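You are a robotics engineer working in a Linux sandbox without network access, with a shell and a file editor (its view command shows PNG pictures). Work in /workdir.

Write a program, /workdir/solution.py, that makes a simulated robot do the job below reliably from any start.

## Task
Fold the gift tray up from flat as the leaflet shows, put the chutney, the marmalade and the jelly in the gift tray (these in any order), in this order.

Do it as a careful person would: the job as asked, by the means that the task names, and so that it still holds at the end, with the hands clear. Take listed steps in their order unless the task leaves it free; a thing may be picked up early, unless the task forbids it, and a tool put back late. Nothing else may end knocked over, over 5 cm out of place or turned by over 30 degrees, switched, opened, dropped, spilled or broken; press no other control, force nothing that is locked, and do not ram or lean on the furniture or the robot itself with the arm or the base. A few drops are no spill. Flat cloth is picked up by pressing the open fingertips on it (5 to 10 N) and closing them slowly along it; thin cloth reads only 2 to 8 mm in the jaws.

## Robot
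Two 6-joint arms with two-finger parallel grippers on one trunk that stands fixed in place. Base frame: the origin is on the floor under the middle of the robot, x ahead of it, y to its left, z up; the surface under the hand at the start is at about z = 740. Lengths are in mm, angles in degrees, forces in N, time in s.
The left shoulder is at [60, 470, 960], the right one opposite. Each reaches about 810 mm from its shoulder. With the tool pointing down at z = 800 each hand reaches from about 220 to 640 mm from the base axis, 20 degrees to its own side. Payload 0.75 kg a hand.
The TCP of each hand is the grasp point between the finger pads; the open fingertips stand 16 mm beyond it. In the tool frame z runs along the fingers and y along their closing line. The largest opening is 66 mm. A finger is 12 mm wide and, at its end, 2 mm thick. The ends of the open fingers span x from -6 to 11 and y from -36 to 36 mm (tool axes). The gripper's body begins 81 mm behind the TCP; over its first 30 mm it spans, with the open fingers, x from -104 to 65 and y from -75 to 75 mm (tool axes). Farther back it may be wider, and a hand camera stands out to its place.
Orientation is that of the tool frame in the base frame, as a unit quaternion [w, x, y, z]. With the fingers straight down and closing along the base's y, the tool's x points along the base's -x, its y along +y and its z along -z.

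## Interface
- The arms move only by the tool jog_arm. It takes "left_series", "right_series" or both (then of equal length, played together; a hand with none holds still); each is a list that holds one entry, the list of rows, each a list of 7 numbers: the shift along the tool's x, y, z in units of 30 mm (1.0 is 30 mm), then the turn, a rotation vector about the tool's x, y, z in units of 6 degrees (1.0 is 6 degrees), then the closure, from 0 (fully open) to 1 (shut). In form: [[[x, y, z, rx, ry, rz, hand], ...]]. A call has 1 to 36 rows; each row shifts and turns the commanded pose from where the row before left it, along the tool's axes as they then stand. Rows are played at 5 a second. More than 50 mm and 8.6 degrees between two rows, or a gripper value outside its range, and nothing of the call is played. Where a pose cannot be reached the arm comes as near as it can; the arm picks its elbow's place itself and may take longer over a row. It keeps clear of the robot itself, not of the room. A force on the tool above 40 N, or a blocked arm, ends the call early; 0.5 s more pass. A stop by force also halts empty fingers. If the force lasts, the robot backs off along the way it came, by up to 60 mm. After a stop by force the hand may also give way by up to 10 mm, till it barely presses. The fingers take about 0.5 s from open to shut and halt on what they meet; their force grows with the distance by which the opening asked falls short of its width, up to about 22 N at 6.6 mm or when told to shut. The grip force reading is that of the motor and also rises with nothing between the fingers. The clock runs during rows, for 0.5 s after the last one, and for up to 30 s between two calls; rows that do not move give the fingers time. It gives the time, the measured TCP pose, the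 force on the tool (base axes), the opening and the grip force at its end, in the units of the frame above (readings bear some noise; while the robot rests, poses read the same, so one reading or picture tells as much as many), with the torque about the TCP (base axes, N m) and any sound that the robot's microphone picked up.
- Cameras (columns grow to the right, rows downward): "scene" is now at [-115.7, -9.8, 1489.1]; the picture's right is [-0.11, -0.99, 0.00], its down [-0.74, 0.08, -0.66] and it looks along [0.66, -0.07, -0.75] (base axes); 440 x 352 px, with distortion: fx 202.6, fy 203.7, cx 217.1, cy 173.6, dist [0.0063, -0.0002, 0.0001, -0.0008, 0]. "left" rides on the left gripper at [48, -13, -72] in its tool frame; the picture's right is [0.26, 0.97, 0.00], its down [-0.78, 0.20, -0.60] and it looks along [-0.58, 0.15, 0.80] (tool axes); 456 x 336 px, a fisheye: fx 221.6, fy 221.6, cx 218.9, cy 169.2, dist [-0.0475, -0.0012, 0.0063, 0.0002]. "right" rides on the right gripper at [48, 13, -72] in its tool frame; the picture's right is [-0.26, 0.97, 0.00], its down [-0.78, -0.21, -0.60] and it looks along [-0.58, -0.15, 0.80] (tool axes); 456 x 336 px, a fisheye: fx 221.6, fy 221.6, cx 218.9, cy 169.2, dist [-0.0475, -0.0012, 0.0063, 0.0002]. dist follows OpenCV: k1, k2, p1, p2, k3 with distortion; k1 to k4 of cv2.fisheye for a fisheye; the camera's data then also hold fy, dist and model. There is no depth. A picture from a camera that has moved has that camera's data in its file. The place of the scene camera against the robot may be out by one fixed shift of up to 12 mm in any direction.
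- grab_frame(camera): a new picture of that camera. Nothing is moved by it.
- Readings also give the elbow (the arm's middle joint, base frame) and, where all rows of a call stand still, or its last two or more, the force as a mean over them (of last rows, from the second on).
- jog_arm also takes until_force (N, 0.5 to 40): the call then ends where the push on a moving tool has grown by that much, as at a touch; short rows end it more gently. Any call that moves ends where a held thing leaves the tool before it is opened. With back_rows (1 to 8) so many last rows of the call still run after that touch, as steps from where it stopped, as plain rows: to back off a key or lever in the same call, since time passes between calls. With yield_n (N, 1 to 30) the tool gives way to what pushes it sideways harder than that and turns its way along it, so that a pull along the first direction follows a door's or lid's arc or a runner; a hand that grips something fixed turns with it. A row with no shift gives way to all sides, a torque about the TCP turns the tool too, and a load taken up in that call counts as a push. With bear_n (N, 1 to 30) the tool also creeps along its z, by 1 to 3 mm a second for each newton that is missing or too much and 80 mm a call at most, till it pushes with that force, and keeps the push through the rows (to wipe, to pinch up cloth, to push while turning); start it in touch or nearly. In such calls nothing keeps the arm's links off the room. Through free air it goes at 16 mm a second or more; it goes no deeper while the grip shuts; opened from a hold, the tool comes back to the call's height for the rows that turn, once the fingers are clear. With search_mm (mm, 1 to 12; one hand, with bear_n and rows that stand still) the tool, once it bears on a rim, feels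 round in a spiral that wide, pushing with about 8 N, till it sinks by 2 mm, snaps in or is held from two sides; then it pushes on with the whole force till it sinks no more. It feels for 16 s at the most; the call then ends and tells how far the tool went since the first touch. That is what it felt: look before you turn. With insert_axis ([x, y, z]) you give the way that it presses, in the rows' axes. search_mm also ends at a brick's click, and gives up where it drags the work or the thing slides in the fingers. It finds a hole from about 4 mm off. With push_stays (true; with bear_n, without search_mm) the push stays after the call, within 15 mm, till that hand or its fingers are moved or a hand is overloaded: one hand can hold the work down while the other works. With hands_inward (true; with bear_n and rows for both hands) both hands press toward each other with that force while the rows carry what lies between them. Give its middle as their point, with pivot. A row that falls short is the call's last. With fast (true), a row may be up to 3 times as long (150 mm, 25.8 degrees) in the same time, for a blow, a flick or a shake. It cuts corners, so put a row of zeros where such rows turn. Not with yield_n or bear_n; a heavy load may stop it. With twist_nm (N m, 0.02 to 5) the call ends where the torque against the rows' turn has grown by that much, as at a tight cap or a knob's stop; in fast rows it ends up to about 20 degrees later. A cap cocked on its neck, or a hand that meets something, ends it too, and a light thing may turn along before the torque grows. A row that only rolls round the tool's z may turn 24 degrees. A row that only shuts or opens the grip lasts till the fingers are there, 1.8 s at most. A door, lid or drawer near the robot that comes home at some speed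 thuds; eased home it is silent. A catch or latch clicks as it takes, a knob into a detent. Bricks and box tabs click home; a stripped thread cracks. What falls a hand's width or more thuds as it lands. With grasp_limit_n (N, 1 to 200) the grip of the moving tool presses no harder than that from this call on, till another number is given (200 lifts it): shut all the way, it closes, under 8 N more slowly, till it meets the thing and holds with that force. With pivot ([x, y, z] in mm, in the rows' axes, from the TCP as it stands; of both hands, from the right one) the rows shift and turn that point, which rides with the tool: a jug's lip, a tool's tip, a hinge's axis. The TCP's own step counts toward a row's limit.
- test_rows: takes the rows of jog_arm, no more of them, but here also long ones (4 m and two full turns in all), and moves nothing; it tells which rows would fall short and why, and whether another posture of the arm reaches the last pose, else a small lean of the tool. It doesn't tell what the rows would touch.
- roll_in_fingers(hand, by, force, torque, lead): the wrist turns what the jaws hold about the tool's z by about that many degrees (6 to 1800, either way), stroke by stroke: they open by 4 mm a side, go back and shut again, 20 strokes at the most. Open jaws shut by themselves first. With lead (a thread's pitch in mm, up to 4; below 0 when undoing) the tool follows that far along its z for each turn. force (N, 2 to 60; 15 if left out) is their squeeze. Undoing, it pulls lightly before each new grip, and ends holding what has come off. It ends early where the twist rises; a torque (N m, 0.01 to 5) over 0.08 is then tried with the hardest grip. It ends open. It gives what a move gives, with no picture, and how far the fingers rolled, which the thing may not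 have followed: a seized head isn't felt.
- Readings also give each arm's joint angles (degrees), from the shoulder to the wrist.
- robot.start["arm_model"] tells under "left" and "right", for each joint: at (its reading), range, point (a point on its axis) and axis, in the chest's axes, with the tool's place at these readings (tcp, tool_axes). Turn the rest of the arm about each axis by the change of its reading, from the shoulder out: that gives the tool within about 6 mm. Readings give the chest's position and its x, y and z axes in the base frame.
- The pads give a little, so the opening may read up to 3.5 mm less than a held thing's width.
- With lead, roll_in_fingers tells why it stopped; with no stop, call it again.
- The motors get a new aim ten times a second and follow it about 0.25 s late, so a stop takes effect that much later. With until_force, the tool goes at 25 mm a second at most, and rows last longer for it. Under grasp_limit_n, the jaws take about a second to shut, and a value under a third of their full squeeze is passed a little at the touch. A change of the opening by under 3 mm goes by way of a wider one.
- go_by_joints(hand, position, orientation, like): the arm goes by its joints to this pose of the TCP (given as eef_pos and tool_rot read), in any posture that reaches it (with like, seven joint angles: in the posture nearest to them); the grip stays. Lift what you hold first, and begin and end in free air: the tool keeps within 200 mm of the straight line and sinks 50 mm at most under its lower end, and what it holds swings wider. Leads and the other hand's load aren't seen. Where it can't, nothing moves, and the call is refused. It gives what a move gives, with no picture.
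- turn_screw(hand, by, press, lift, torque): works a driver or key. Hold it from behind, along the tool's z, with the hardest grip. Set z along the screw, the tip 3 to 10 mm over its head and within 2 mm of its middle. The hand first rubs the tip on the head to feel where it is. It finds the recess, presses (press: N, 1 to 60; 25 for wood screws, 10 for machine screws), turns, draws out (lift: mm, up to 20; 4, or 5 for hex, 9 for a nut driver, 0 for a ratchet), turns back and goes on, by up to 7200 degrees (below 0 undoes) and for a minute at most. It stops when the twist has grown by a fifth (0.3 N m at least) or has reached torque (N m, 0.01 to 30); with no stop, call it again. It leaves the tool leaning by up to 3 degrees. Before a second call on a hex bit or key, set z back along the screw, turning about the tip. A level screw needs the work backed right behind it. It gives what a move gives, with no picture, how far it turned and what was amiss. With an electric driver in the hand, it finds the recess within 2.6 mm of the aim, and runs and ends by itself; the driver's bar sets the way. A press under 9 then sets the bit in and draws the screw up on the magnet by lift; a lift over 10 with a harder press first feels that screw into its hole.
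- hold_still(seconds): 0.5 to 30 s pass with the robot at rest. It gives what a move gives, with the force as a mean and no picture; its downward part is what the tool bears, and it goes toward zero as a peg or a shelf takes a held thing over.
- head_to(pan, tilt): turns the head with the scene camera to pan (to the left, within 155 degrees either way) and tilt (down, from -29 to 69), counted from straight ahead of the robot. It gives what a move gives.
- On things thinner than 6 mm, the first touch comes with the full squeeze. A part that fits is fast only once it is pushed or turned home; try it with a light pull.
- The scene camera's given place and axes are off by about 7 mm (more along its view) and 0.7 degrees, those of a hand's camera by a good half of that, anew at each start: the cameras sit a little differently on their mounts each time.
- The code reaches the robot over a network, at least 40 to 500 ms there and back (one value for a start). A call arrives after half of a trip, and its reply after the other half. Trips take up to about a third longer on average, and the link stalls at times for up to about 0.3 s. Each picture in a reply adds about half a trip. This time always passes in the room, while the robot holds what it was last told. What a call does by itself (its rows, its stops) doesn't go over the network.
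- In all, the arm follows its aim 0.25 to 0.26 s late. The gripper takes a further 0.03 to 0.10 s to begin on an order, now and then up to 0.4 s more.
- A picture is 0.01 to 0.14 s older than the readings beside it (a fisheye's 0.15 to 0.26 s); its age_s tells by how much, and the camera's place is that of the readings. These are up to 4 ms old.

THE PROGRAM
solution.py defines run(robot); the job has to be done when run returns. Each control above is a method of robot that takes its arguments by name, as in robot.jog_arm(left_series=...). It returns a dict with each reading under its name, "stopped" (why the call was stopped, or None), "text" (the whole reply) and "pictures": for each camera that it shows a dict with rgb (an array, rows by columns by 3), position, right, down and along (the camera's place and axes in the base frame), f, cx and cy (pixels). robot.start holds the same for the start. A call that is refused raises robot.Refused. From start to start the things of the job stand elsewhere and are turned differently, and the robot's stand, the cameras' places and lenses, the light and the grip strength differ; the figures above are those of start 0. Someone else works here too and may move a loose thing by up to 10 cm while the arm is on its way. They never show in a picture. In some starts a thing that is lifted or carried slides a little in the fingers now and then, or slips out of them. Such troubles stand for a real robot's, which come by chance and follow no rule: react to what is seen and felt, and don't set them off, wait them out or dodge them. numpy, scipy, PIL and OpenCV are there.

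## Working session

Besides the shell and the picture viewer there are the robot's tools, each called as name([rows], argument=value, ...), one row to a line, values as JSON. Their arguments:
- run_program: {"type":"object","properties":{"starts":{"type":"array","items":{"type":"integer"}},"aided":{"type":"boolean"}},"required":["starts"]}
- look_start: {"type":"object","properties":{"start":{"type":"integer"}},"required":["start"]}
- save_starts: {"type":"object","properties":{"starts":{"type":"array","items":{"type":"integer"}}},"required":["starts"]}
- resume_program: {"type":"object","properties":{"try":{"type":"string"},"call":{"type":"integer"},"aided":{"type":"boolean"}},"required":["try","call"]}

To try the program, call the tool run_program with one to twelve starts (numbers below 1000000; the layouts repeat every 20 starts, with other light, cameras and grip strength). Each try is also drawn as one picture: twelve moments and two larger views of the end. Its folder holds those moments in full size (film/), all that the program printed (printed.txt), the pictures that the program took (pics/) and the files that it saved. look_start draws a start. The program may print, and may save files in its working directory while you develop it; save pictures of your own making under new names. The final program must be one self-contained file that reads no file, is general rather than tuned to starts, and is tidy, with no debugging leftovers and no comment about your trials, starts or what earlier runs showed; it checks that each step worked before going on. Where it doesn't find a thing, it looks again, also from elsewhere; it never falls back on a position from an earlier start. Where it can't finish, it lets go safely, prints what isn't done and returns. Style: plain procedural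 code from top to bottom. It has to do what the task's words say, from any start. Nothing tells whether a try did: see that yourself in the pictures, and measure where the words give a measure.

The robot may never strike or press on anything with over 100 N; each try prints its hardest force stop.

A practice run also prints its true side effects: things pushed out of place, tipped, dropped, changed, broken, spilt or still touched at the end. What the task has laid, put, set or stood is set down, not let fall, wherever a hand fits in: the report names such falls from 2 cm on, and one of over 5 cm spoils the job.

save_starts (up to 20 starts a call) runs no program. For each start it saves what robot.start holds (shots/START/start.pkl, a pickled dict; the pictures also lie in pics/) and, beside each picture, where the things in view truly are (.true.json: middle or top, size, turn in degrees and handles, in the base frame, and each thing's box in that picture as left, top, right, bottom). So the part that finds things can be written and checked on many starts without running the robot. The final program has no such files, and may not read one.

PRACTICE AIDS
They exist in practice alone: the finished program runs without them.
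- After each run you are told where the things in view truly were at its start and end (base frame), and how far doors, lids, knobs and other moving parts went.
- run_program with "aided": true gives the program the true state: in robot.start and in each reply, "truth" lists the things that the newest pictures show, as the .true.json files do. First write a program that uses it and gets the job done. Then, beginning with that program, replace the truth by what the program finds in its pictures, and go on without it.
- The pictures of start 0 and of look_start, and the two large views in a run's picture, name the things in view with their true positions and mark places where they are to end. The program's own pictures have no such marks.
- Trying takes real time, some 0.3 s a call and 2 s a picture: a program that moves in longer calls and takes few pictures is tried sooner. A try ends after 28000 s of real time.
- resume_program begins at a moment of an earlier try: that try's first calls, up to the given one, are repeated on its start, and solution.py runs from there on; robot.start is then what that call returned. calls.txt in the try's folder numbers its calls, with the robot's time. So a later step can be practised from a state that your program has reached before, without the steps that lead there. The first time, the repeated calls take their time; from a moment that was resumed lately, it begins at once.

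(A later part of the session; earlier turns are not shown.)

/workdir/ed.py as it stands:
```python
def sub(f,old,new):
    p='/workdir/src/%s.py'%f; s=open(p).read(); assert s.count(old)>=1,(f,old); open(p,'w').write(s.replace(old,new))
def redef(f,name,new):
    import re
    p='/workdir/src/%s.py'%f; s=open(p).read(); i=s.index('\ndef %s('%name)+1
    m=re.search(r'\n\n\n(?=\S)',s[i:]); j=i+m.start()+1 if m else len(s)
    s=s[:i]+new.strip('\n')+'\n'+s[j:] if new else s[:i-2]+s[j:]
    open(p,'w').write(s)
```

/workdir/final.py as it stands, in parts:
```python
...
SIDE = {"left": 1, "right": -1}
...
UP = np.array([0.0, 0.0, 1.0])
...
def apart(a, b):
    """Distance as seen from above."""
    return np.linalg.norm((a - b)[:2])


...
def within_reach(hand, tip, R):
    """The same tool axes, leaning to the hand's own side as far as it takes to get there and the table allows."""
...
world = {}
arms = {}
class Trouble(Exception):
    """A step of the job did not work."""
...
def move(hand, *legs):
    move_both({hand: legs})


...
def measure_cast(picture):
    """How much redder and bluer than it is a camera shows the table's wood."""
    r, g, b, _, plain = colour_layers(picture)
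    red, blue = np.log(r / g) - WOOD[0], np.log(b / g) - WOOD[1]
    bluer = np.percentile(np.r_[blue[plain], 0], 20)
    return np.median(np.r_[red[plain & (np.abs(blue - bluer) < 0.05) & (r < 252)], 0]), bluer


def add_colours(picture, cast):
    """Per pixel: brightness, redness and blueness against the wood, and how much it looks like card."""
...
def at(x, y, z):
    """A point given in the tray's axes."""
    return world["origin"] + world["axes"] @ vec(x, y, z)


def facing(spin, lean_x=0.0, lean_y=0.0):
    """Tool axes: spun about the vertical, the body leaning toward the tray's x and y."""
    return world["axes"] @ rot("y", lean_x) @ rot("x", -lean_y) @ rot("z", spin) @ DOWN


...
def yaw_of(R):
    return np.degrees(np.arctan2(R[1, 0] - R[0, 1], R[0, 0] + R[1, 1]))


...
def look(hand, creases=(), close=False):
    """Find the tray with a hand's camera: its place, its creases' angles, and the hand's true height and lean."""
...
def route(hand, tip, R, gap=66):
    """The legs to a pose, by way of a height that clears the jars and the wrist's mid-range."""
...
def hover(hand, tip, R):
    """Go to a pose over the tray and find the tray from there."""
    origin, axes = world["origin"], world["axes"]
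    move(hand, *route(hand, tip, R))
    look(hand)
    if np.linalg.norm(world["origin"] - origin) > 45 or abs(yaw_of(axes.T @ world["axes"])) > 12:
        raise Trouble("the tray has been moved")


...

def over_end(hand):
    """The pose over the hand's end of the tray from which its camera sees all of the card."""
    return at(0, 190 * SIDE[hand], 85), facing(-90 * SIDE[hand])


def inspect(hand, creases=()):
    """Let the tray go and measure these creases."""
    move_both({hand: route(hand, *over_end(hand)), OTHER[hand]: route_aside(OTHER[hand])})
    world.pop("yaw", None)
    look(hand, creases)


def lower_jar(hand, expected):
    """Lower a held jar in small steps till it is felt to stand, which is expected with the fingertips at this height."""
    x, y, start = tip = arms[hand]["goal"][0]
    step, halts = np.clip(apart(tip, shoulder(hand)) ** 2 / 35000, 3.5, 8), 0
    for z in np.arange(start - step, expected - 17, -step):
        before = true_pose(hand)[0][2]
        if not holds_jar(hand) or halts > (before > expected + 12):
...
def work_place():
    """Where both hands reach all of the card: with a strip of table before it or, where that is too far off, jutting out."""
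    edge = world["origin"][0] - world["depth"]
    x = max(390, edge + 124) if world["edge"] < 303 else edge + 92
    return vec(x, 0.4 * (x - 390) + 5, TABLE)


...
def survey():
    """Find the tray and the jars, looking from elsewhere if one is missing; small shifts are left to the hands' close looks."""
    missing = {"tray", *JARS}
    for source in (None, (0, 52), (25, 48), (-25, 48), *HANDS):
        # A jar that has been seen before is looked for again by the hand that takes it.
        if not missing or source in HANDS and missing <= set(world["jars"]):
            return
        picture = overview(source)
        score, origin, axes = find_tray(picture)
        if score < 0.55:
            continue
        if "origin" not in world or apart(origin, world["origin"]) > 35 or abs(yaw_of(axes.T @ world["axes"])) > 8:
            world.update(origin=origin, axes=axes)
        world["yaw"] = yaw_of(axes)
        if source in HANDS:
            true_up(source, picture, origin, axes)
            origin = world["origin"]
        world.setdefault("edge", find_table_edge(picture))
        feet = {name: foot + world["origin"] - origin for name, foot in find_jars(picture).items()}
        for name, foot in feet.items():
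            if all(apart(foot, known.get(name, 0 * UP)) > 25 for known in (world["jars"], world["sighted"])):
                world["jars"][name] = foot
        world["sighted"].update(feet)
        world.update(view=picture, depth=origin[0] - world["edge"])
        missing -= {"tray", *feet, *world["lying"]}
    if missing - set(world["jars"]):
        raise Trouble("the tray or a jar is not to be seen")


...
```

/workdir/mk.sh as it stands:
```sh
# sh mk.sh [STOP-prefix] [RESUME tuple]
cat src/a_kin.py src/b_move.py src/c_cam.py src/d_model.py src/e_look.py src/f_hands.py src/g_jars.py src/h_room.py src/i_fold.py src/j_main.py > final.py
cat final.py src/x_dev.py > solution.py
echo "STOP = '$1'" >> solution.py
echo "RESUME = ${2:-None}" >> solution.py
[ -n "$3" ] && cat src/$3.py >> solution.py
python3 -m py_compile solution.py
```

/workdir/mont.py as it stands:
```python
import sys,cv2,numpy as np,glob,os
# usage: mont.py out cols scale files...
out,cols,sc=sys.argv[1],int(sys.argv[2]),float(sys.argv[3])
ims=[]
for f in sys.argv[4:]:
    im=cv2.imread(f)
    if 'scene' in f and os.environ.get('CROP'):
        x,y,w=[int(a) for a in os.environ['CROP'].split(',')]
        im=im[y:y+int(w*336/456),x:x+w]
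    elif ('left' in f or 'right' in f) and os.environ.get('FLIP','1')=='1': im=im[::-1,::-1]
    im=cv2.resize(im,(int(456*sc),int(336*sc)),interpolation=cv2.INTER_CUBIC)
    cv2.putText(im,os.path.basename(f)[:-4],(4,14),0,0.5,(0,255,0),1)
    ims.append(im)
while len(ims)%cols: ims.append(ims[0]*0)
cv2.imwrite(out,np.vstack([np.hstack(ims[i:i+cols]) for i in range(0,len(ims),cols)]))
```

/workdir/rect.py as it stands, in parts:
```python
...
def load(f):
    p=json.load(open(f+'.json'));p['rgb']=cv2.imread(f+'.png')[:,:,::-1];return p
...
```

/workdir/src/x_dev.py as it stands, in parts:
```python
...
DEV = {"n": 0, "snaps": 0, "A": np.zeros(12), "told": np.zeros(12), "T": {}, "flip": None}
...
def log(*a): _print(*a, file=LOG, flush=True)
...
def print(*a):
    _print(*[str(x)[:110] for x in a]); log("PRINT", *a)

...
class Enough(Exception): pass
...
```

```bash
cd /workdir && cp -r src src_087 && cp final.py final_087.py && cat > src/y10.py <<'E'


_begin10, _make_room, _find_tray = begin, make_room, find_tray
def begin(robot):
    global STOP
    _begin10(robot)
    STOP = "loosen the near" if DEV["T"]["gift tray"]["centre"][1] < -80 else "loosen the right"

def make_room():
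    try: _make_room()
    except Trouble as t:
        if "no room" in str(t): raise Enough()
        raise

def find_tray(picture):
    s, o, a = _find_tray(picture)
    g = DEV["T"]["gift tray"]
    log("  scene %.2f" % s, (np.r_[o[:2], yaw_of(a)] - np.r_[g["centre"][:2], g["yaw"] % 180 - 90]).round())
    return s, o, a

_slide = slide_tray
def slide_tray():
    DEV["slides"] = DEV.get("slides", 0) + 1
    log("  SLIDE", world["origin"], work_place(), yaw_of(world["axes"]), world["depth"], world["edge"])
    if DEV["slides"] > 6: raise Enough()
    _slide()
E
sh mk.sh "" None y10; grep -n "^def find_tray" -B22 -A30 final.py
```

```text
685-
686-
687-def from_above(picture, camera, image, xs, ys, z):
688-    """A layer of the picture, laid on a level plane: rows by x, columns by y."""
689-    grid = np.stack(np.meshgrid(xs, ys, [z], indexing="ij"), -1)[:, :, 0]
690-    return sample(image, project(picture, camera, grid))
691-
692-
693-def fit_tray(picture, origin, R):
694-    """From a guess, how well the tray stands out in a picture of the scene camera, and its origin and axes."""
695-    place, axes = camera_of(picture)
696-    camera = search_place(picture, ((place - origin) @ R, R.T @ axes), world["angles"], (16, 8, 4))
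697-    camera = fit_outline(picture, camera, world["angles"], np.r_[40, 40, 6, 0.5, 0.5, 4, np.zeros(len(CREASES))], (5, 3, 3))["camera"]
698-    mask = silhouette(picture, camera, world["angles"])
699-    core, ring = cv2.erode(mask, np.ones((3, 3))) > 0, cv2.dilate(mask, np.ones((11, 11))) > mask
700-    card = (picture["pink"] > 0.55) & (picture["light"] > 0.25)
701-    score = np.mean(card[core]) - np.mean(picture["card"][ring] > 0) if core.sum() > 700 else 0
702-    sights = (vec([0, 100, 0], [0, -100, 0]) - camera[0]) @ camera[1] @ axes.T
703-    left, right = place + sights * (TABLE - place[2]) / sights[:, 2:]
704-    return score, (left + right) / 2, rot("z", np.degrees(np.arctan2(right[0] - left[0], left[1] - right[1])))
705-
706-
707:def find_tray(picture):
708-    """The best fit of the tray, from its last known place and from the large pink patches not far from it."""
709-    xs, ys = np.arange(200, 760, 4.0), np.arange(-560, 560, 4.0)
710-    card = from_above(picture, camera_of(picture), picture["card"], xs, ys, TABLE) > 0
711-    _, labels, stats, _ = cv2.connectedComponentsWithStats(cv2.morphologyEx(np.uint8(card), cv2.MORPH_OPEN, np.ones((5, 5))))
712-    guesses = [(world["origin"], world["axes"])] if "origin" in world else []
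713-    for label in 1 + np.argsort(-stats[1:, cv2.CC_STAT_AREA])[:3]:
714-        i, j = np.nonzero(labels == label)
715-        middle, along = vec(xs[i].mean(), ys[j].mean(), TABLE), np.linalg.eigh(np.cov(i, j))[1][:, 1]
716-        if apart(middle, world.get("origin", middle)) < 180:
717-            guesses.append((middle, rot("z", np.degrees(np.arctan2(along[1], along[0])) % 180 - 90)))
718-    return max((fit_tray(picture, *guess) for guess in guesses), key=lambda fit: fit[0], default=(0, None, None))
719-
720-
721-def find_table_edge(picture):
722-    """How far ahead the table begins: the first dark line on the way from the tray to the robot."""
723-    xs = np.arange(world["origin"][0], 190, -2.0)
724-    light = from_above(picture, camera_of(picture), picture["light"], xs, np.arange(-280, 280, 8.0), TABLE) + 0.02
725-    fall = np.median(light[6:] / light[:-6], axis=1)
726-    first = np.argmax(np.r_[fall[:-1] < 0.85, True])
727-    return xs[first + np.argmin(fall[first:first + 6]) + 3]
728-
729-
730-def lid_colour(picture, name):
731-    red, blue = picture["red"], picture["blue"]
732-    depth, steps, hue = {"chutney": (red, (0.22, 0.37, 0.55, 1.2), ramp(blue, 0.0, 0.12) * ramp(blue - 0.4 * red, 0.32, 0.2)),
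733-                         "marmalade": (red - 0.3 * blue, (0.07, 0.2, 0.32, 0.8), ramp(blue, 0.14, 0.06) * ramp(red + 0.6 * blue, 0.65, 0.5)),
734-                         "jelly": (blue - 0.25 * picture["light"], (0.12, 0.21, 0.33, 0.8), ramp(blue - red, 0.03, 0.15) * ramp(red, -0.1, 0.0))}[name]
735-    return (np.interp(depth, steps, (0, 0.6, 1, 1.8)) * hue * ramp(picture["light"], 0.2, 0.3)).astype(np.float32)
736-
737-
```

run_program(starts=[368,376], aided=true)

```text
start 368: the program ran to its end; ended at 569 s after 246 calls; force stops 0; side effects: none; picture: runs/088_start368/film.png
truly, at the start (base frame, mm): gift tray middle [487.0, -44.0, 741.0], turned 97.0 degrees; chutney middle [372.0, 349.0, 771.0], turned 8.0 degrees; gift tray inside top [483.0, -44.0, 743.0], turned 97.0 degrees; marmalade middle [537.0, -311.0, 771.0], turned 26.0 degrees; jelly middle [322.0, -186.0, 771.0], turned -89.0 degrees; gift tray left back ear middle [425.0, -195.0, 741.0], turned to 0.0 degrees (shut 90.0, open 0.0); gift tray left outer wall middle [505.0, -186.0, 741.0], turned to 0.0 degrees (shut 90.0, open 0.0); gift tray left wall top middle [508.0, -212.0, 741.0], turned to -0.0 degrees (shut 90.0, open 0.0); gift tray back wall middle [406.0, -54.0, 741.0], turned to -0.0 degrees (shut 90.0, open 0.0); gift tray left inner wall middle [511.0, -237.0, 741.0], turned to -0.0 degrees (shut 90.0, open 0.0); gift tray left front ear middle [584.0, -176.0, 741.0], turned to -0.0 degrees (shut 90.0, open 0.0); gift tray right back ear middle [390.0, 88.0, 741.0], turned to -0.0 degrees (shut 90.0, open 0.0); gift tray front wall middle [568.0, -34.0, 741.0], turned to -0.0 degrees (shut 90.0, open 0.0); gift tray right wall top middle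 [466.0, 124.0, 741.0], turned to -0.0 degrees (shut 90.0, open 0.0); gift tray right outer wall middle [469.0, 99.0, 741.0], turned to 0.0 degrees (shut 90.0, open 0.0); gift tray right inner wall middle [463.0, 150.0, 741.0], turned to -0.0 degrees (shut 90.0, open 0.0)
truly, at the end (base frame, mm): gift tray middle [388.0, 7.0, 741.0], turned 91.0 degrees; chutney middle [372.0, 349.0, 771.0], turned 8.0 degrees; gift tray inside top [384.0, 7.0, 743.0], turned 91.0 degrees; marmalade middle [531.0, -344.0, 771.0], turned 20.0 degrees; jelly middle [363.0, -329.0, 771.0], turned -109.0 degrees; gift tray right inner wall middle [383.0, 202.0, 742.0], turned to -0.0 degrees (shut 90.0, open 0.0); gift tray left inner wall middle [392.0, -187.0, 742.0], turned to -0.0 degrees (shut 90.0, open 0.0); gift tray right wall top middle [384.0, 177.0, 742.0], turned to 0.3 degrees (shut 90.0, open 0.0); gift tray right back ear middle [309.0, 144.0, 761.0], turned to -36.7 degrees (shut 90.0, open 0.0); gift tray left wall top middle [391.0, -162.0, 742.0], turned to -0.1 degrees (shut 90.0, open 0.0); gift tray left back ear middle [314.0, -132.0, 761.0], turned to -36.7 degrees (shut 90.0, open 0.0); gift tray right outer wall middle [384.0, 151.0, 742.0], turned to 0.6 degrees (shut 90.0, open 0.0); gift tray left outer wall middle [391.0, -136.0, 742.0], turned to 0.1 degrees (shut 90.0, open 0.0); gift tray right front ear middle [460.0, 147.0, 762.0], turned to -34.9 degrees (shut 90.0, open 0.0); gift tray left front ear middle [466.0, -129.0, 762.0], turned to -36.7 degrees (shut 90.0, open 0.0)
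truly, parts that move: gift tray left back ear turns from 90 (shut) to 0 (open) degrees: 0 at the start, -76.1 to 0.1 on the way, -36.7 at the end; gift tray left outer wall turns from 90 (shut) to 0 (open) degrees: 0 at the start, 0 to 2.5 on the way, 0.1 at the end; gift tray left wall top turns from 90 (shut) to 0 (open) degrees: -0 at the start, -0.1 to -0 on the way, -0.1 at the end; gift tray back wall turns from 90 (shut) to 0 (open) degrees: -0 at the start, -0 to 160.2 on the way, 85 at the end; gift tray left inner wall turns from 90 (shut) to 0 (open) degrees: -0 at the start, -0 to -0 on the way, -0 at the end; gift tray left front ear turns from 90 (shut) to 0 (open) degrees: -0 at the start, -74.3 to 0.2 on the way, -36.7 at the end; gift tray right back ear turns from 90 (shut) to 0 (open) degrees: -0 at the start, -76.1 to 0.2 on the way, -36.7 at the end; gift tray front wall turns from 90 (shut) to 0 (open) degrees: -0 at the start, -0 to 159.5 on the way, 86.1 at the end
loosen the far wall: not done yet

start 376: the program ran to its end; ended at 177 s after 83 calls; force stops 0; side effects: none; picture: runs/088_start376/film.png
truly, at the start (base frame, mm): gift tray middle [479.0, -101.0, 741.0], turned -90.0 degrees; chutney middle [476.0, 433.0, 771.0], turned 82.0 degrees; gift tray inside top [483.0, -101.0, 743.0], turned -90.0 degrees; marmalade middle [663.0, -235.0, 771.0], turned 56.0 degrees; jelly middle [519.0, -345.0, 771.0], turned 169.0 degrees; gift tray left front ear middle [399.0, 43.0, 741.0], turned to -0.0 degrees (shut 90.0, open 0.0); gift tray left inner wall middle [480.0, 94.0, 741.0], turned to -0.0 degrees (shut 90.0, open 0.0); gift tray left wall top middle [479.0, 69.0, 741.0], turned to -0.0 degrees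 (shut 90.0, open 0.0); gift tray left outer wall middle [479.0, 43.0, 741.0], turned to 0.0 degrees (shut 90.0, open 0.0); gift tray front wall middle [397.0, -100.0, 741.0], turned to -0.0 degrees (shut 90.0, open 0.0); gift tray right front ear middle [397.0, -243.0, 741.0], turned to 0.0 degrees (shut 90.0, open 0.0); gift tray right outer wall middle [478.0, -244.0, 741.0], turned to 0.0 degrees (shut 90.0, open 0.0); gift tray left back ear middle [560.0, 42.0, 741.0], turned to 0.0 degrees (shut 90.0, open 0.0); gift tray right wall top middle [478.0, -270.0, 741.0], turned to -0.0 degrees (shut 90.0, open 0.0); gift tray right inner wall middle [477.0, -295.0, 741.0], turned to -0.0 degrees (shut 90.0, open 0.0); gift tray back wall middle [560.0, -101.0, 741.0], turned to -0.0 degrees (shut 90.0, open 0.0)
truly, at the end (base frame, mm): gift tray middle [424.0, 13.0, 741.0], turned -89.0 degrees; chutney middle [476.0, 433.0, 771.0], turned 82.0 degrees; gift tray inside top [428.0, 13.0, 743.0], turned -89.0 degrees; marmalade middle [663.0, -235.0, 771.0], turned 56.0 degrees; jelly middle [624.0, -344.0, 771.0], turned 163.0 degrees; gift tray left inner wall middle [422.0, 208.0, 743.0], turned to 0.1 degrees (shut 90.0, open 0.0); gift tray left wall top middle [422.0, 182.0, 742.0], turned to -0.1 degrees (shut 90.0, open 0.0); gift tray left outer wall middle [423.0, 157.0, 742.0], turned to 0.8 degrees (shut 90.0, open 0.0); gift tray left back ear middle [502.0, 157.0, 747.0], turned to 0.1 degrees (shut 90.0, open 0.0); gift tray left front ear middle [342.0, 155.0, 742.0], turned to 0.3 degrees (shut 90.0, open 0.0); gift tray back wall middle [505.0, 14.0, 747.0], turned to 14.7 degrees (shut 90.0, open 0.0); gift tray front wall middle [343.0,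 12.0, 742.0], turned to 1.2 degrees (shut 90.0, open 0.0); gift tray right outer wall middle [426.0, -130.0, 742.0], turned to 0.8 degrees (shut 90.0, open 0.0); gift tray right back ear middle [506.0, -129.0, 747.0], turned to 0.3 degrees (shut 90.0, open 0.0); gift tray right front ear middle [346.0, -131.0, 742.0], turned to -0.0 degrees (shut 90.0, open 0.0); gift tray right inner wall middle [427.0, -182.0, 743.0], turned to -0.0 degrees (shut 90.0, open 0.0)
truly, parts that move: gift tray left front ear turns from 90 (shut) to 0 (open) degrees: -0 at the start, -0 to 0.3 on the way, 0.3 at the end; gift tray left inner wall turns from 90 (shut) to 0 (open) degrees: -0 at the start, -0 to 0.3 on the way, 0.1 at the end; gift tray left wall top turns from 90 (shut) to 0 (open) degrees: -0 at the start, -0.2 to -0 on the way, -0.1 at the end; gift tray left outer wall turns from 90 (shut) to 0 (open) degrees: 0 at the start, -0.1 to 2.4 on the way, 0.8 at the end; gift tray front wall turns from 90 (shut) to 0 (open) degrees: -0 at the start, -0 to 4 on the way, 1.2 at the end; gift tray right front ear turns from 90 (shut) to 0 (open) degrees: 0 at the start, 0 to 0 on the way, -0 at the end; gift tray right outer wall turns from 90 (shut) to 0 (open) degrees: 0 at the start, 0 to 2.5 on the way, 0.8 at the end; gift tray left back ear turns from 90 (shut) to 0 (open) degrees: 0 at the start, 0 to 0.1 on the way, 0.1 at the end
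loosen the far wall: the left camera doesn't make out the tray
```

```bash
cd /workdir && cp final.py solution.py; for R in $(ls runs | tail -2); do echo $R; grep -v "^#" runs/$R/log.txt | grep -v touch | cut -c1-130; done
```

```text
088_start368
== loosen the far wall call 2 t=1
  scene 0.98 [30. -4. -1.]
  survey 1 err[30 -4 -1] depth 264 [28  1] [-11  12] [21 -5] 
  jar 2 r marmalade moved 17.6 err [-3. -4.] dz4.8 
  jar 3 r marmalade moved 0.8 err [-3. -4.] dz3.4 
  slip 0.0
  jar 5 r marmalade moved 1.3 err [-3. -2.] dz4.2 
  jar 6 r jelly moved 21.2 err [ 0. -7.] dz2.2 
  jar 7 r jelly moved 1.3 err [ 1. -8.] dz4.4 
  slip 0.0
  jar 9 r jelly moved 1.6 err [-1. -4.] dz4.4 
  SLIDE [516.9 -47.6 740. ] [390.   5. 740.] 6.386019047213304 264.0 252.87941427687952
  look 10 l 108 0.94 err[-1  0 -1] dz-3.2 tw [ 4.3 -0.3] 
  look 11 r 112 0.94 err[ 0 -6 -1] dz3.9 tw [ 0.1 -2.3] 
  look 12 l 207 0.93 err[-2 -2  0] dz0.2 tw [ 3.6 -1.2] 
  scene 1.00 [28. -2. -1.]
  survey 13 err[-2 -2  0] depth 186 [-2  1] [-41  12] [-1 -4] 
  look 14 r 79 0.99 err[-2  2  0] dz4.2 tw [ 0.5 -1.8] 
  look 15 l 125 1.00 err[-3  1 -1] dz-0.8 tw [ 3.3 -2.4] 
  look 16 l 115 1.00 err[-3  1 -1] dz-1.2 tw [ 3.2 -2.3] 
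  look 17 l 201 0.93 err[-3 -2  0] dz0.0 tw [ 3.8 -1.2] F=3(4)
PRINT loosen the far wall: not done yet
  scene 1.00 [29. -2. -0.]
  survey 18 err[-3 -2  0] depth 188 [-2  1] [-41  12] [-1 -4] 
  look 19 l 199 0.93 err[-3 -2  0] dz-0.2 tw [ 3.6 -1.1] F=2(4)
  look 20 r 83 1.00 err[-2 -2  0] dz2.0 tw [ 0.4 -1.9] 
  look 21 l 106 0.82 err[-6 16 -1] dz0.2 tw [ 3.6 -1.9] 
  look 22 l 85 0.79 err[-6 22  0] dz-0.6 tw [ 3.4 -2.2] 
  look 23 l 194 0.99 err[-1 -2  0] dz-0.2 tw [ 3.6 -1.1] F=15(16)
== loosen the near wall call 103 t=216
  scene 1.00 [29. -2. -1.]
  survey 24 err[-1 -2  0] depth 190 [-2  1] [-41  12] [-1 -4] 
  look 25 r 157 1.00 err[ 1 -3 -1] dz6.3 tw [ 1.1 -2.5] 
  look 26 l 120 1.00 err[3 3 0] dz-1.6 tw [ 4.1 -1.3] 
  look 27 l 101 0.95 err[3 5 0] dz-1.6 tw [ 3.8 -1.1] 
  look 28 l 184 0.93 err[-3 -2  0] dz-0.3 tw [ 3.8 -1.4] N=13(16) F=20(22)
== raise the far wall call 124 t=276
  scene 1.00 [28. -2. -1.]
  survey 29 err[-3 -2  0] depth 188 [-2  1] [-41  12] [-1 -4] 
  look 30 r 95 0.99 err[-3 -1  0] dz3.4 tw [ 0.6 -2.3] 
  look 31 l 114 0.96 err[6 4 0] dz-2.7 tw [ 3.9 -1.6] 
  look 32 l 102 0.96 err[4 5 0] dz-2.8 tw [ 3.8 -1.4] 
  look 33 l 194 0.95 err[-5 -2 -1] dz0.2 tw [ 3.7 -1.5] N=15(16) F=85(87)
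== raise the near wall call 144 t=329
  scene 0.99 [26. -3. -0.]
  survey 34 err[-5 -2 -1] depth 184 [-2  1] [-41  12] [-1 -4] 
  look 35 r 112 0.97 err[-2 -4  0] dz1.8 tw [ 0.2 -2.6] 
  look 36 l 125 0.99 err[ 0  4 -1] dz-2.5 tw [ 3.3 -1.2] 
  look 37 l 91 0.99 err[2 5 0] dz-2.5 tw [ 3.1 -1.3] 
  look 38 l 224 0.95 err[-5 -3 -1] dz0.1 tw [ 3.5 -1.5] N=83(85) F=85(86)
== fold the left ears in call 164 t=381
  scene 0.98 [32. -2. -1.]
  survey 39 err[32 -2 -1] depth 190 [28  1] [-11  12] [-1 -4] 
  SLIDE [443.8  -2.6 740. ] [390.   5. 740.] 2.9794506071929967 190.910426985102 252.87941427687952
  look 40 l 145 0.95 err[ 1  0 -1] dz-4.5 tw [ 3.9 -1. ] 
  look 41 r 97 0.98 err[ 2 -7 -2] dz3.1 tw [ 0.8 -2.4] 
  look 42 l 220 0.92 err[-4 -2 -1] dz0.1 tw [ 3.4 -1.4] 
  scene 0.98 [31. -2. -0.]
  survey 43 err[31 -2  0] depth 169 [28  1] [-11  12] [-1 -4] 
  SLIDE [422.3   5.2 740. ] [390.   5. 740.] 1.7010998113867086 169.4566760692088 252.87941427687952
  look 44 l 147 0.95 err[ 2  1 -1] dz-4.3 tw [ 3.8 -1.1] 
  look 45 r 104 0.99 err[ 1 -6 -1] dz3.4 tw [ 0.8 -2.4] 
  look 46 l 215 0.92 err[-5 -2 -1] dz0.3 tw [ 3.6 -1.5] 
  scene 0.97 [31. -2. -1.]
  survey 47 err[31 -2 -1] depth 166 [28  1] [-11  12] [-1 -4] 
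  SLIDE [419.1   6.1 740. ] [390.   5. 740.] 1.0208724408673149 166.24313555433582 252.87941427687952
  look 48 l 135 0.96 err[ 2  0 -1] dz-4.6 tw [ 3.7 -1.1] 
  look 49 r 96 0.97 err[ 1 -6 -1] dz3.0 tw [ 0.8 -2.4] 
  look 50 l 221 0.92 err[-4 -2 -1] dz-0.0 tw [ 3.5 -1.4] 
  scene 0.98 [31. -2. -1.]
  survey 51 err[31 -2 -1] depth 167 [28  1] [-11  12] [-1 -4] 
  SLIDE [420.2   4.5 740. ] [390.   5. 740.] 1.05723910783094 167.35707479460484 252.87941427687952
  look 52 l 143 0.95 err[ 2  1 -1] dz-4.4 tw [ 3.7 -1.1] 
  look 53 r 99 0.98 err[ 1 -7 -2] dz3.3 tw [ 0.8 -2.4] 
  look 54 l 215 0.92 err[-5 -2 -1] dz0.0 tw [ 3.4 -1.4] 
  scene 0.97 [31. -2. -1.]
  survey 55 err[31 -2 -1] depth 167 [28  1] [-11  12] [-1 -4] 
  SLIDE [420.1   4.8 740. ] [390.   5. 740.] 0.9756145264118967 167.25268628417587 252.87941427687952
  look 56 l 149 0.96 err[ 2  0 -1] dz-4.5 tw [ 3.6 -1.1] 
  look 57 r 95 0.99 err[ 2 -6 -2] dz3.0 tw [ 0.9 -2.4] 
  look 58 l 220 0.92 err[-5 -2 -1] dz-0.1 tw [ 3.5 -1.4] 
  scene 0.98 [30. -1. -0.]
  survey 59 err[30 -1  0] depth 165 [28  1] [-11  12] [-1 -4] 
  SLIDE [418.1   5.5 740. ] [390.   5. 740.] 0.650768704020254 165.2327566082708 252.87941427687952
END t=568 N=85 F=86 nr=-37 nl=-37 fr=-37 fl=-35 Ro=0 Rr=-0 Ri=-0 Lo=1 Lr=0 Li=-0
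088_start376
== loosen the far wall call 2 t=1
  scene 0.99 [ 6. 20. -1.]
  survey 1 err[ 6 20 -1] depth 150 [ 6 19] [ 0 21] [ 2 22] 
  jar 2 r jelly moved 24.5 err [-1. -3.] dz5.8 
  jar 3 r jelly moved 1.2 err [ 1. -2.] dz5.6 
  slip 0.0
  jar 5 r jelly moved 1.6 err [ 3. -2.] dz7.0 
  SLIDE [485.1 -81.5 740. ] [427.1  19.9 740. ] -0.737723951540029 150.0 335.14126131063017
  look 6 left FAILED
PRINT loosen the far wall: the left camera doesn't make out the tray
  scene 1.00 [ 6. 19. -1.]
  survey 7 err[ 6 20 -1] depth 150 [ 6 19] [ 0 21] [ 3 -2] 
  SLIDE [485.1 -81.5 740. ] [427.   19.8 740. ] -0.737723951540029 150.12160354284111 335.14126131063017
  look 8 l 51 0.91 err[ 1  1 -1] dz-2.6 tw [ 3.9 -1.9] 
  look 9 r 92 0.88 err[ 0 -3 -1] dz2.0 tw [ 0.1 -2.1] 
  look 10 l 117 0.91 err[-5  0 -1] dz1.6 tw [ 4.5 -1.1] 
  scene 0.99 [ 7. 19. -0.]
  survey 11 err[-5  0 -1] depth 102 [ 6 19] [ 0 21] [ 3 -2] 
  SLIDE [426.3   4.4 740. ] [415.5  15.2 740. ] 0.15314012586633474 102.78357198344906 335.14126131063017
  look 12 l 79 0.87 err[2 4 0] dz-3.3 tw [ 4.4 -0.7] 
  look 13 r 106 0.95 err[ 1 -4  0] dz2.2 tw [ 0.5 -2. ] 
  look 14 l 138 0.90 err[-4  0  0] dz0.8 tw [ 4.3 -1.4] 
  scene 0.98 [ 6. 19.  0.]
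  survey 15 err[-4  0  0] depth 94 [ 6 19] [ 0 21] [ 3 -2] 
  look 16 l 140 0.89 err[-3  0  0] dz1.6 tw [ 4.4 -1.7] F=1(0)
  look 17 r 100 0.98 err[-2 -5  1] dz0.1 tw [ 0.4 -1.7] 
  look 18 l 120 0.89 err[-4 10 -1] dz2.6 tw [ 4.1 -2.5] 
  look 19 l 106 0.90 err[-2 12 -1] dz1.7 tw [ 3.8 -2.7] 
  look 20 l 139 0.97 err[-2  0 -1] dz0.4 tw [ 4.3 -1.8] F=15(15)
== stop call 83
END t=176 N=1 F=15 nr=-0 nl=0 fr=0 fl=0 Ro=1 Rr=-0 Ri=-0 Lo=1 Lr=-0 Li=0
```

```bash
cd /workdir && python - <<'E'
from ed import *
sub('h_room', '''        if "origin" not in world or apart(origin, world["origin"]) > 35 or''', '''        # The picture is off by a steady amount, so it counts for less where it shows the tray just as before.
        limit = 80 if apart(origin, world["sighted"].get("tray", 0 * UP)) < 25 else 40
        if "origin" not in world or apart(origin, world["origin"]) > limit or''')
sub('h_room', '''world["sighted"].update(feet)''', '''world["sighted"].update(feet, tray=origin)''')
E
sh mk.sh ""; cp final_087.py solution.py; cat > t62.py <<'E'
import pickle, json, glob, os, numpy as np, cv2
from multiprocessing import Pool
exec(open('final.py').read())
def one(d):
    try:
        s=pickle.load(open(d+'/start.pkl','rb')); T=json.load(open(d+'/pics/000_scene.true.json'))
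    except Exception as e: return None
    T=T if isinstance(T,list) else [v for v in T.values() if isinstance(v,list)][0]
    g=[t for t in T if t['name']=='gift tray']
    if not g: return None
    world.clear(); world.update(angles=np.zeros(12))
    p=s['pictures']['scene']; add_colours(p,measure_cast(p))
    sc,o,a=find_tray(p)
    if sc<0.55: return None
    return [int(os.path.basename(d)),sc,*(o[:2]-g[0]['centre'][:2])]
with Pool(4) as P: r=np.array([x for x in P.map(one,glob.glob('shots/*')) if x])
np.set_printoptions(precision=1,suppress=True)
n=np.hypot(r[:,2],r[:,3]); print(len(r),r[:,2:].mean(0),r[:,2:].std(0),np.percentile(n,[50,90,95,99,100])); print(r[np.argsort(-n)[:8]])
E
timeout 500 python t62.py; python - <<'E'
import pickle,cv2
for n in (6,8,12):
    s=pickle.load(open('/workdir/runs/088_start376/snap_%03d.pkl'%n,'rb')); cv2.imwrite('/workdir/v/%d_left.png'%n,s['pic']['rgb'][...,::-1])
E
python mont.py v/m.png 3 1.1 v/6_left.png v/8_left.png v/12_left.png
```

```text
163 [-0.6  2.1] [9.8 8.1] [10.5 19.3 23.  27.9 34.2]
[[421.    1.  -18.2  28.9]
 [409.    1.   29.   -9. ]
 [488.    1.   22.1  14.5]
 [433.    1.  -25.5  -1. ]
 [432.    1.  -23.3   9.2]
 [459.    1.  -24.6  -3.3]
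 [496.    1.  -11.9  20.2]
 [452.    1.  -17.4 -15.3]]
```

View /workdir/v/m.png

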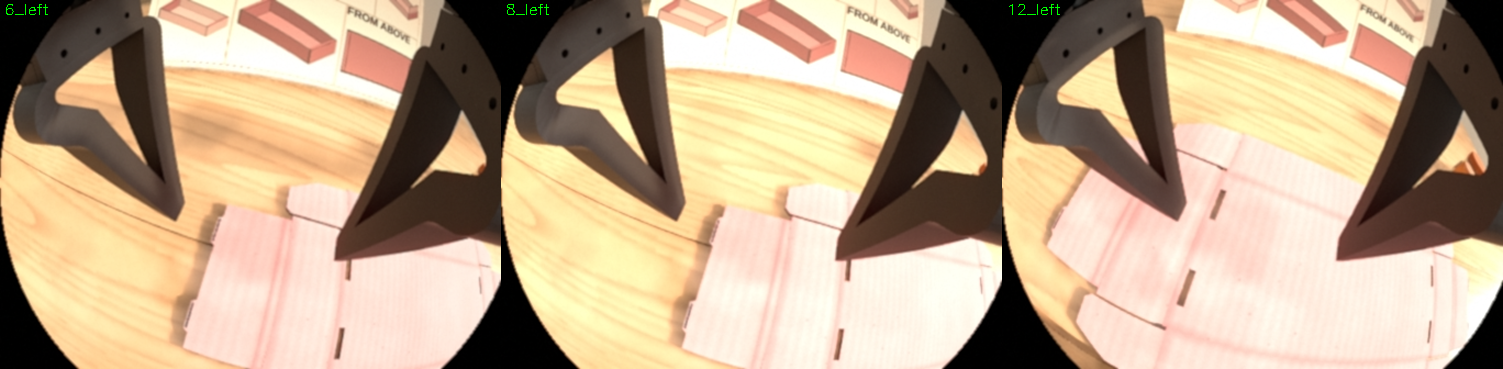

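```bash
cd /workdir && cat > t63.py <<'E'
import pickle, copy, sys, numpy as np, cv2
exec(open('final.py').read())
np.set_printoptions(precision=1, suppress=True)
_fo=fit_outline
def fit_outline(p,c,*a):
    f=_fo(p,c,*a); print('   from',c[0],'->',f['camera'][0],f['good'],'%.2f'%f['share']); return f
ims=[]
for n in (6,8):
    s=pickle.load(open('runs/088_start376/snap_%03d.pkl'%n,'rb'))
    world.clear(); world.update(s['world']); arms.update(s['arms'])
    pic=add_colours(s['pic'],world['casts']['left'])
    grab=lambda h: pic
    try: look('left'); print(n,'ok',world['origin'])
    except Trouble as t: print(n,t)
    ims.append(np.hstack([pic['rgb'][...,::-1],cv2.cvtColor(np.uint8(127+127*pic['card']),cv2.COLOR_GRAY2BGR),cv2.cvtColor(np.uint8(255*pic['pink']),cv2.COLOR_GRAY2BGR)])[::-1,::-1])
cv2.imwrite('v/m.png',np.vstack(ims))
E
python t63.py; grep -n "look(hand\|look(\"\|hover(" final.py; grep -n "^def move_both" -A42 final.py
```

```text
   from [-39.  193.5 160.7] -> [-23.9 218.9 159.7] 60 0.58
   from [-30.  219.4 160.7] -> [-21.9 228.6 159.1] 60 0.55
6 the left camera doesn't make out the tray
   from [-38.1 192.2 161. ] -> [-34.9 208.  157.9] 51 0.91
   from [-29.5 216.1 161. ] -> [-30.7 211.3 159.3] 49 0.82
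8 ok [ 480.2 -100.   740. ]
644:def look(hand, creases=(), close=False):
846:def hover(hand, tip, R):
850:    look(hand)
870:    hover(hand, at(x, y, 75), R)
884:    look(hand, creases)
1088:        return look(hand)
1092:            look(hand)
1314:    hover("left", pad_at(104 * side, y, 70, side, R), R)
1316:    look("left", close=True)
1389:    hover(hand, *over_end(hand))
1414:    hover(hand, at(-35, 130 * sy, 90), facing(-90 * sy))
1431:    hover(hand, *over_end(hand))
1438:            hover(hand, *over_end(hand))
1488:    hover(hand, at(0, 115 * sy, 75), R)
236:def move_both(paths):
237-    """Play a path for each hand named."""
238-    carrying = any(holds_jar(hand) for hand in paths)
239-    points = {hand: waypoints(hand, legs) for hand, legs in paths.items()}
240-    rows, poses = {hand: [] for hand in paths}, {hand: [] for hand in paths}
241-    for i in range(max(len(p) for p in points.values())):
242-        aims = {hand: aim_for(hand, *p[min(i, len(p) - 1)]) for hand, p in points.items()}
243-        steps = [row_between(hand, arms[hand]["command"], aim) for hand, aim in aims.items()]
244-        parts = 1 + int(max(max(np.linalg.norm(step[:3]) / 1.5, np.linalg.norm(step[3:6]) / 1.25) for step in steps))
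245-        for hand, aim in aims.items():
246-            before = np.r_[inverse(hand, *arms[hand]["command"]), aim[6]]
247-            for between in np.linspace(before, aim, parts + 1)[1:]:
248-                rows[hand].append(row_between(hand, arms[hand]["command"], between).tolist())
249-                arms[hand]["command"] = forward(hand, between)[:2]
250-                poses[hand].append(arms[hand]["command"])
251-    ends = {hand: arms[hand]["command"] for hand in HANDS}
252-    done = 0
253-    while done < max(len(r) for r in rows.values()):
254-        reply = note(world["robot"].jog_arm(**{hand + "_series": [r[done:done + 36]] for hand, r in rows.items()}))
255-        trouble = reply["stopped"] or ("a pose is out of reach" if "out of reach" in reply["text"] else None)
256-        if not trouble:
257-            done += 36
258-            continue
259-        for hand in HANDS:
260-            arms[hand]["command"] = reading(hand)
261-        # Card that slides out from between the fingers stops the rows too, but is no mishap.
262-        if carrying or "left the tool" not in trouble:
263-            raise Trouble(trouble)
264-        done += int(re.search(r"stopped in row (\d+)", reply["text"])[1])
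265-        for hand in sorted(HANDS, key=lambda hand: hand in paths):
266-            command(hand, poses[hand][done - 1] if hand in paths else ends[hand])
267-    for hand in HANDS:
268-        arms[hand]["command"] = ends[hand]
269-
270-
271-def move(hand, *legs):
272-    move_both({hand: legs})
273-
274-
275-def jaws(hand, gap):
276-    arms[hand]["gap"] = gap
277-    note(world["robot"].jog_arm(**{hand + "_series": [[[0, 0, 0, 0, 0, 0, 1 - gap / 66]]]}))
278-
```

View /workdir/v/m.png

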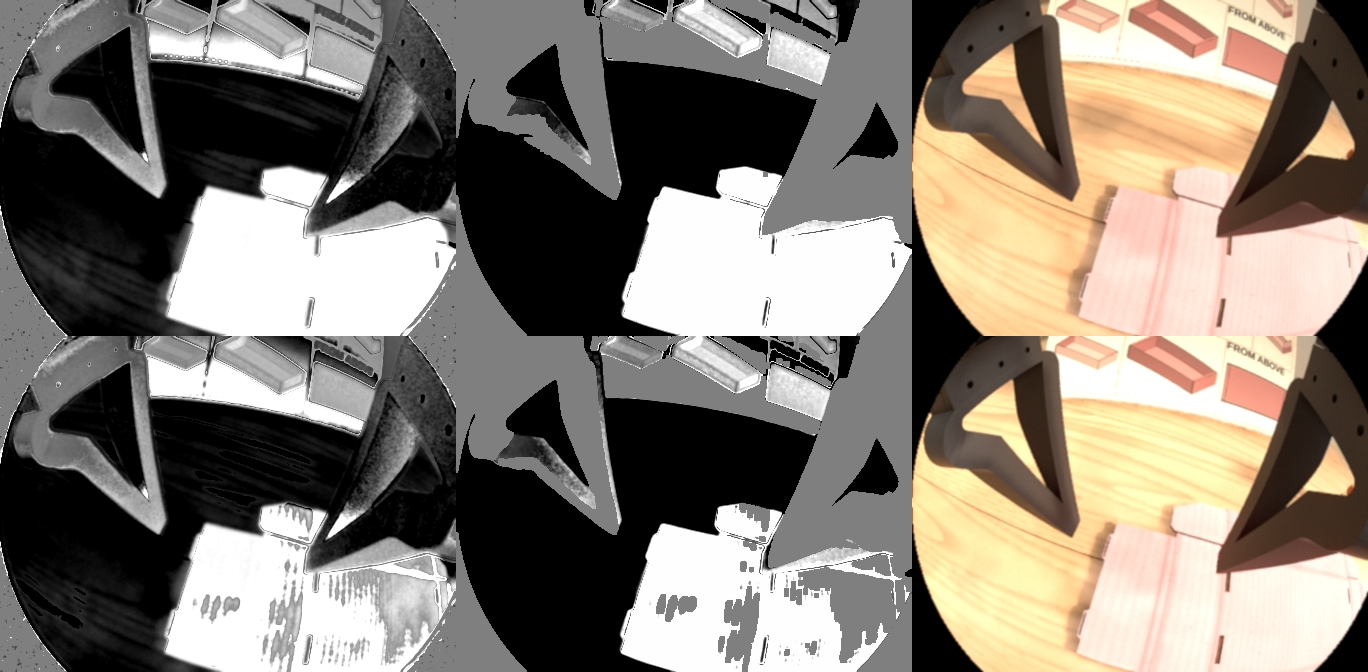

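```bash
cd /workdir && python - <<'E'
from ed import *
redef('f_hands','over_end','')
sub('f_hands','''def hover(hand, tip, R):''','''def over_end(hand):
    """The pose over the hand's end of the tray from which its camera sees all of the card."""
    return at(0, 190 * SIDE[hand], 85), facing(-90 * SIDE[hand])


def look_about(hand, creases=()):
    """Find the tray from where the hand is or, failing that, from high over the tray's end, and come back."""
    with suppress(Trouble):
        return look(hand, creases)
    here, (tip, R) = arms[hand]["goal"], over_end(hand)
    move(hand, *route(hand, tip + 20 * UP, within_reach(hand, tip + 20 * UP, R)))
    look(hand, creases)
    move(hand, *route(hand, *here))
    with suppress(Trouble):
        look(hand, creases)


def hover(hand, tip, R):''')
sub('f_hands','''    move(hand, *route(hand, tip, R))
    look(hand)
''','''    move(hand, *route(hand, tip, R))
    look_about(hand)
''')
sub('f_hands','''    world.pop("yaw", None)
    look(hand, creases)''','''    world.pop("yaw", None)
    look_about(hand, creases)''')
E
cat > src/y11.py <<'E'


_begin11, _look11 = begin, look
def begin(robot):
    global STOP
    _begin11(robot)
    y = DEV["T"]["gift tray"]["centre"][1]
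    DEV["force"] = y < -80
    STOP = "raise the far" if y < -150 else "loosen the left end" if y < -80 else "loosen the right end"

def look(hand, creases=(), close=False):
    f = sys._getframe(1)
    if DEV["force"] and f.f_code.co_name == "look_about" and f.f_lineno - f.f_code.co_firstlineno != 6:
        raise Trouble("forced")
    return _look11(hand, creases, close)

_slide = slide_tray
def slide_tray():
    DEV["slides"] = DEV.get("slides", 0) + 1
    log("  SLIDE")
    if DEV["slides"] > 6: raise Enough()
    _slide()
E
sh mk.sh "" None y11; diff final_087.py final.py; grep -n "^def within_reach" -A14 final.py; grep -n '"goal"\] =\|goal=' final.py
```

```text
845a846,862
> def over_end(hand):
>     """The pose over the hand's end of the tray from which its camera sees all of the card."""
>     return at(0, 190 * SIDE[hand], 85), facing(-90 * SIDE[hand])
> 
> 
> def look_about(hand, creases=()):
>     """Find the tray from where the hand is or, failing that, from high over the tray's end, and come back."""
>     with suppress(Trouble):
>         return look(hand, creases)
>     here, (tip, R) = arms[hand]["goal"], over_end(hand)
>     move(hand, *route(hand, tip + 20 * UP, within_reach(hand, tip + 20 * UP, R)))
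>     look(hand, creases)
>     move(hand, *route(hand, *here))
>     with suppress(Trouble):
>         look(hand, creases)
> 
> 
850c867
<     look(hand)
---
>     look_about(hand)
875,879d891
< def over_end(hand):
<     """The pose over the hand's end of the tray from which its camera sees all of the card."""
<     return at(0, 190 * SIDE[hand], 85), facing(-90 * SIDE[hand])
< 
< 
884c896
<     look(hand, creases)
---
>     look_about(hand, creases)
1263c1275,1277
<         if "origin" not in world or apart(origin, world["origin"]) > 35 or abs(yaw_of(axes.T @ world["axes"])) > 8:
---
>         # The picture is off by a steady amount, so it counts for less where it shows the tray just as before.
>         limit = 80 if apart(origin, world["sighted"].get("tray", 0 * UP)) < 25 else 40
>         if "origin" not in world or apart(origin, world["origin"]) > limit or abs(yaw_of(axes.T @ world["axes"])) > 8:
1274c1288
<         world["sighted"].update(feet)
---
>         world["sighted"].update(feet, tray=origin)
118:def within_reach(hand, tip, R):
119-    """The same tool axes, leaning to the hand's own side as far as it takes to get there and the table allows."""
120-    for _ in range(30):
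121-        leaning = rot("x", -SIDE[hand]) @ R
122-        if spare_reach(hand, tip, R) > 14 or (GRIPPER_BODY @ leaning[2]).min() < 8:
123-            break
124-        R = leaning
125-    return R
126-
127-
128-def joint_torques(hand, q, force):
129-    """Joint torques (N m) of a force at the fingertips."""
130-    tip, _, points, axes = forward(hand, q)
131-    return np.cross(axes, tip - points) @ force / 1000
132-
174:    arms[hand].update(goal=true_pose(hand), q=q, way=np.zeros(6), push=np.zeros(3))
188:    arm.update(goal=(tip + shift - arm["shift"], twist @ arm["twist"].T @ R), shift=shift, twist=twist)
197:    arm.update(q=q, goal=(tip, R), gap=gap, push=push)
304:    arm["goal"] = (tip, arm["goal"][1])
```

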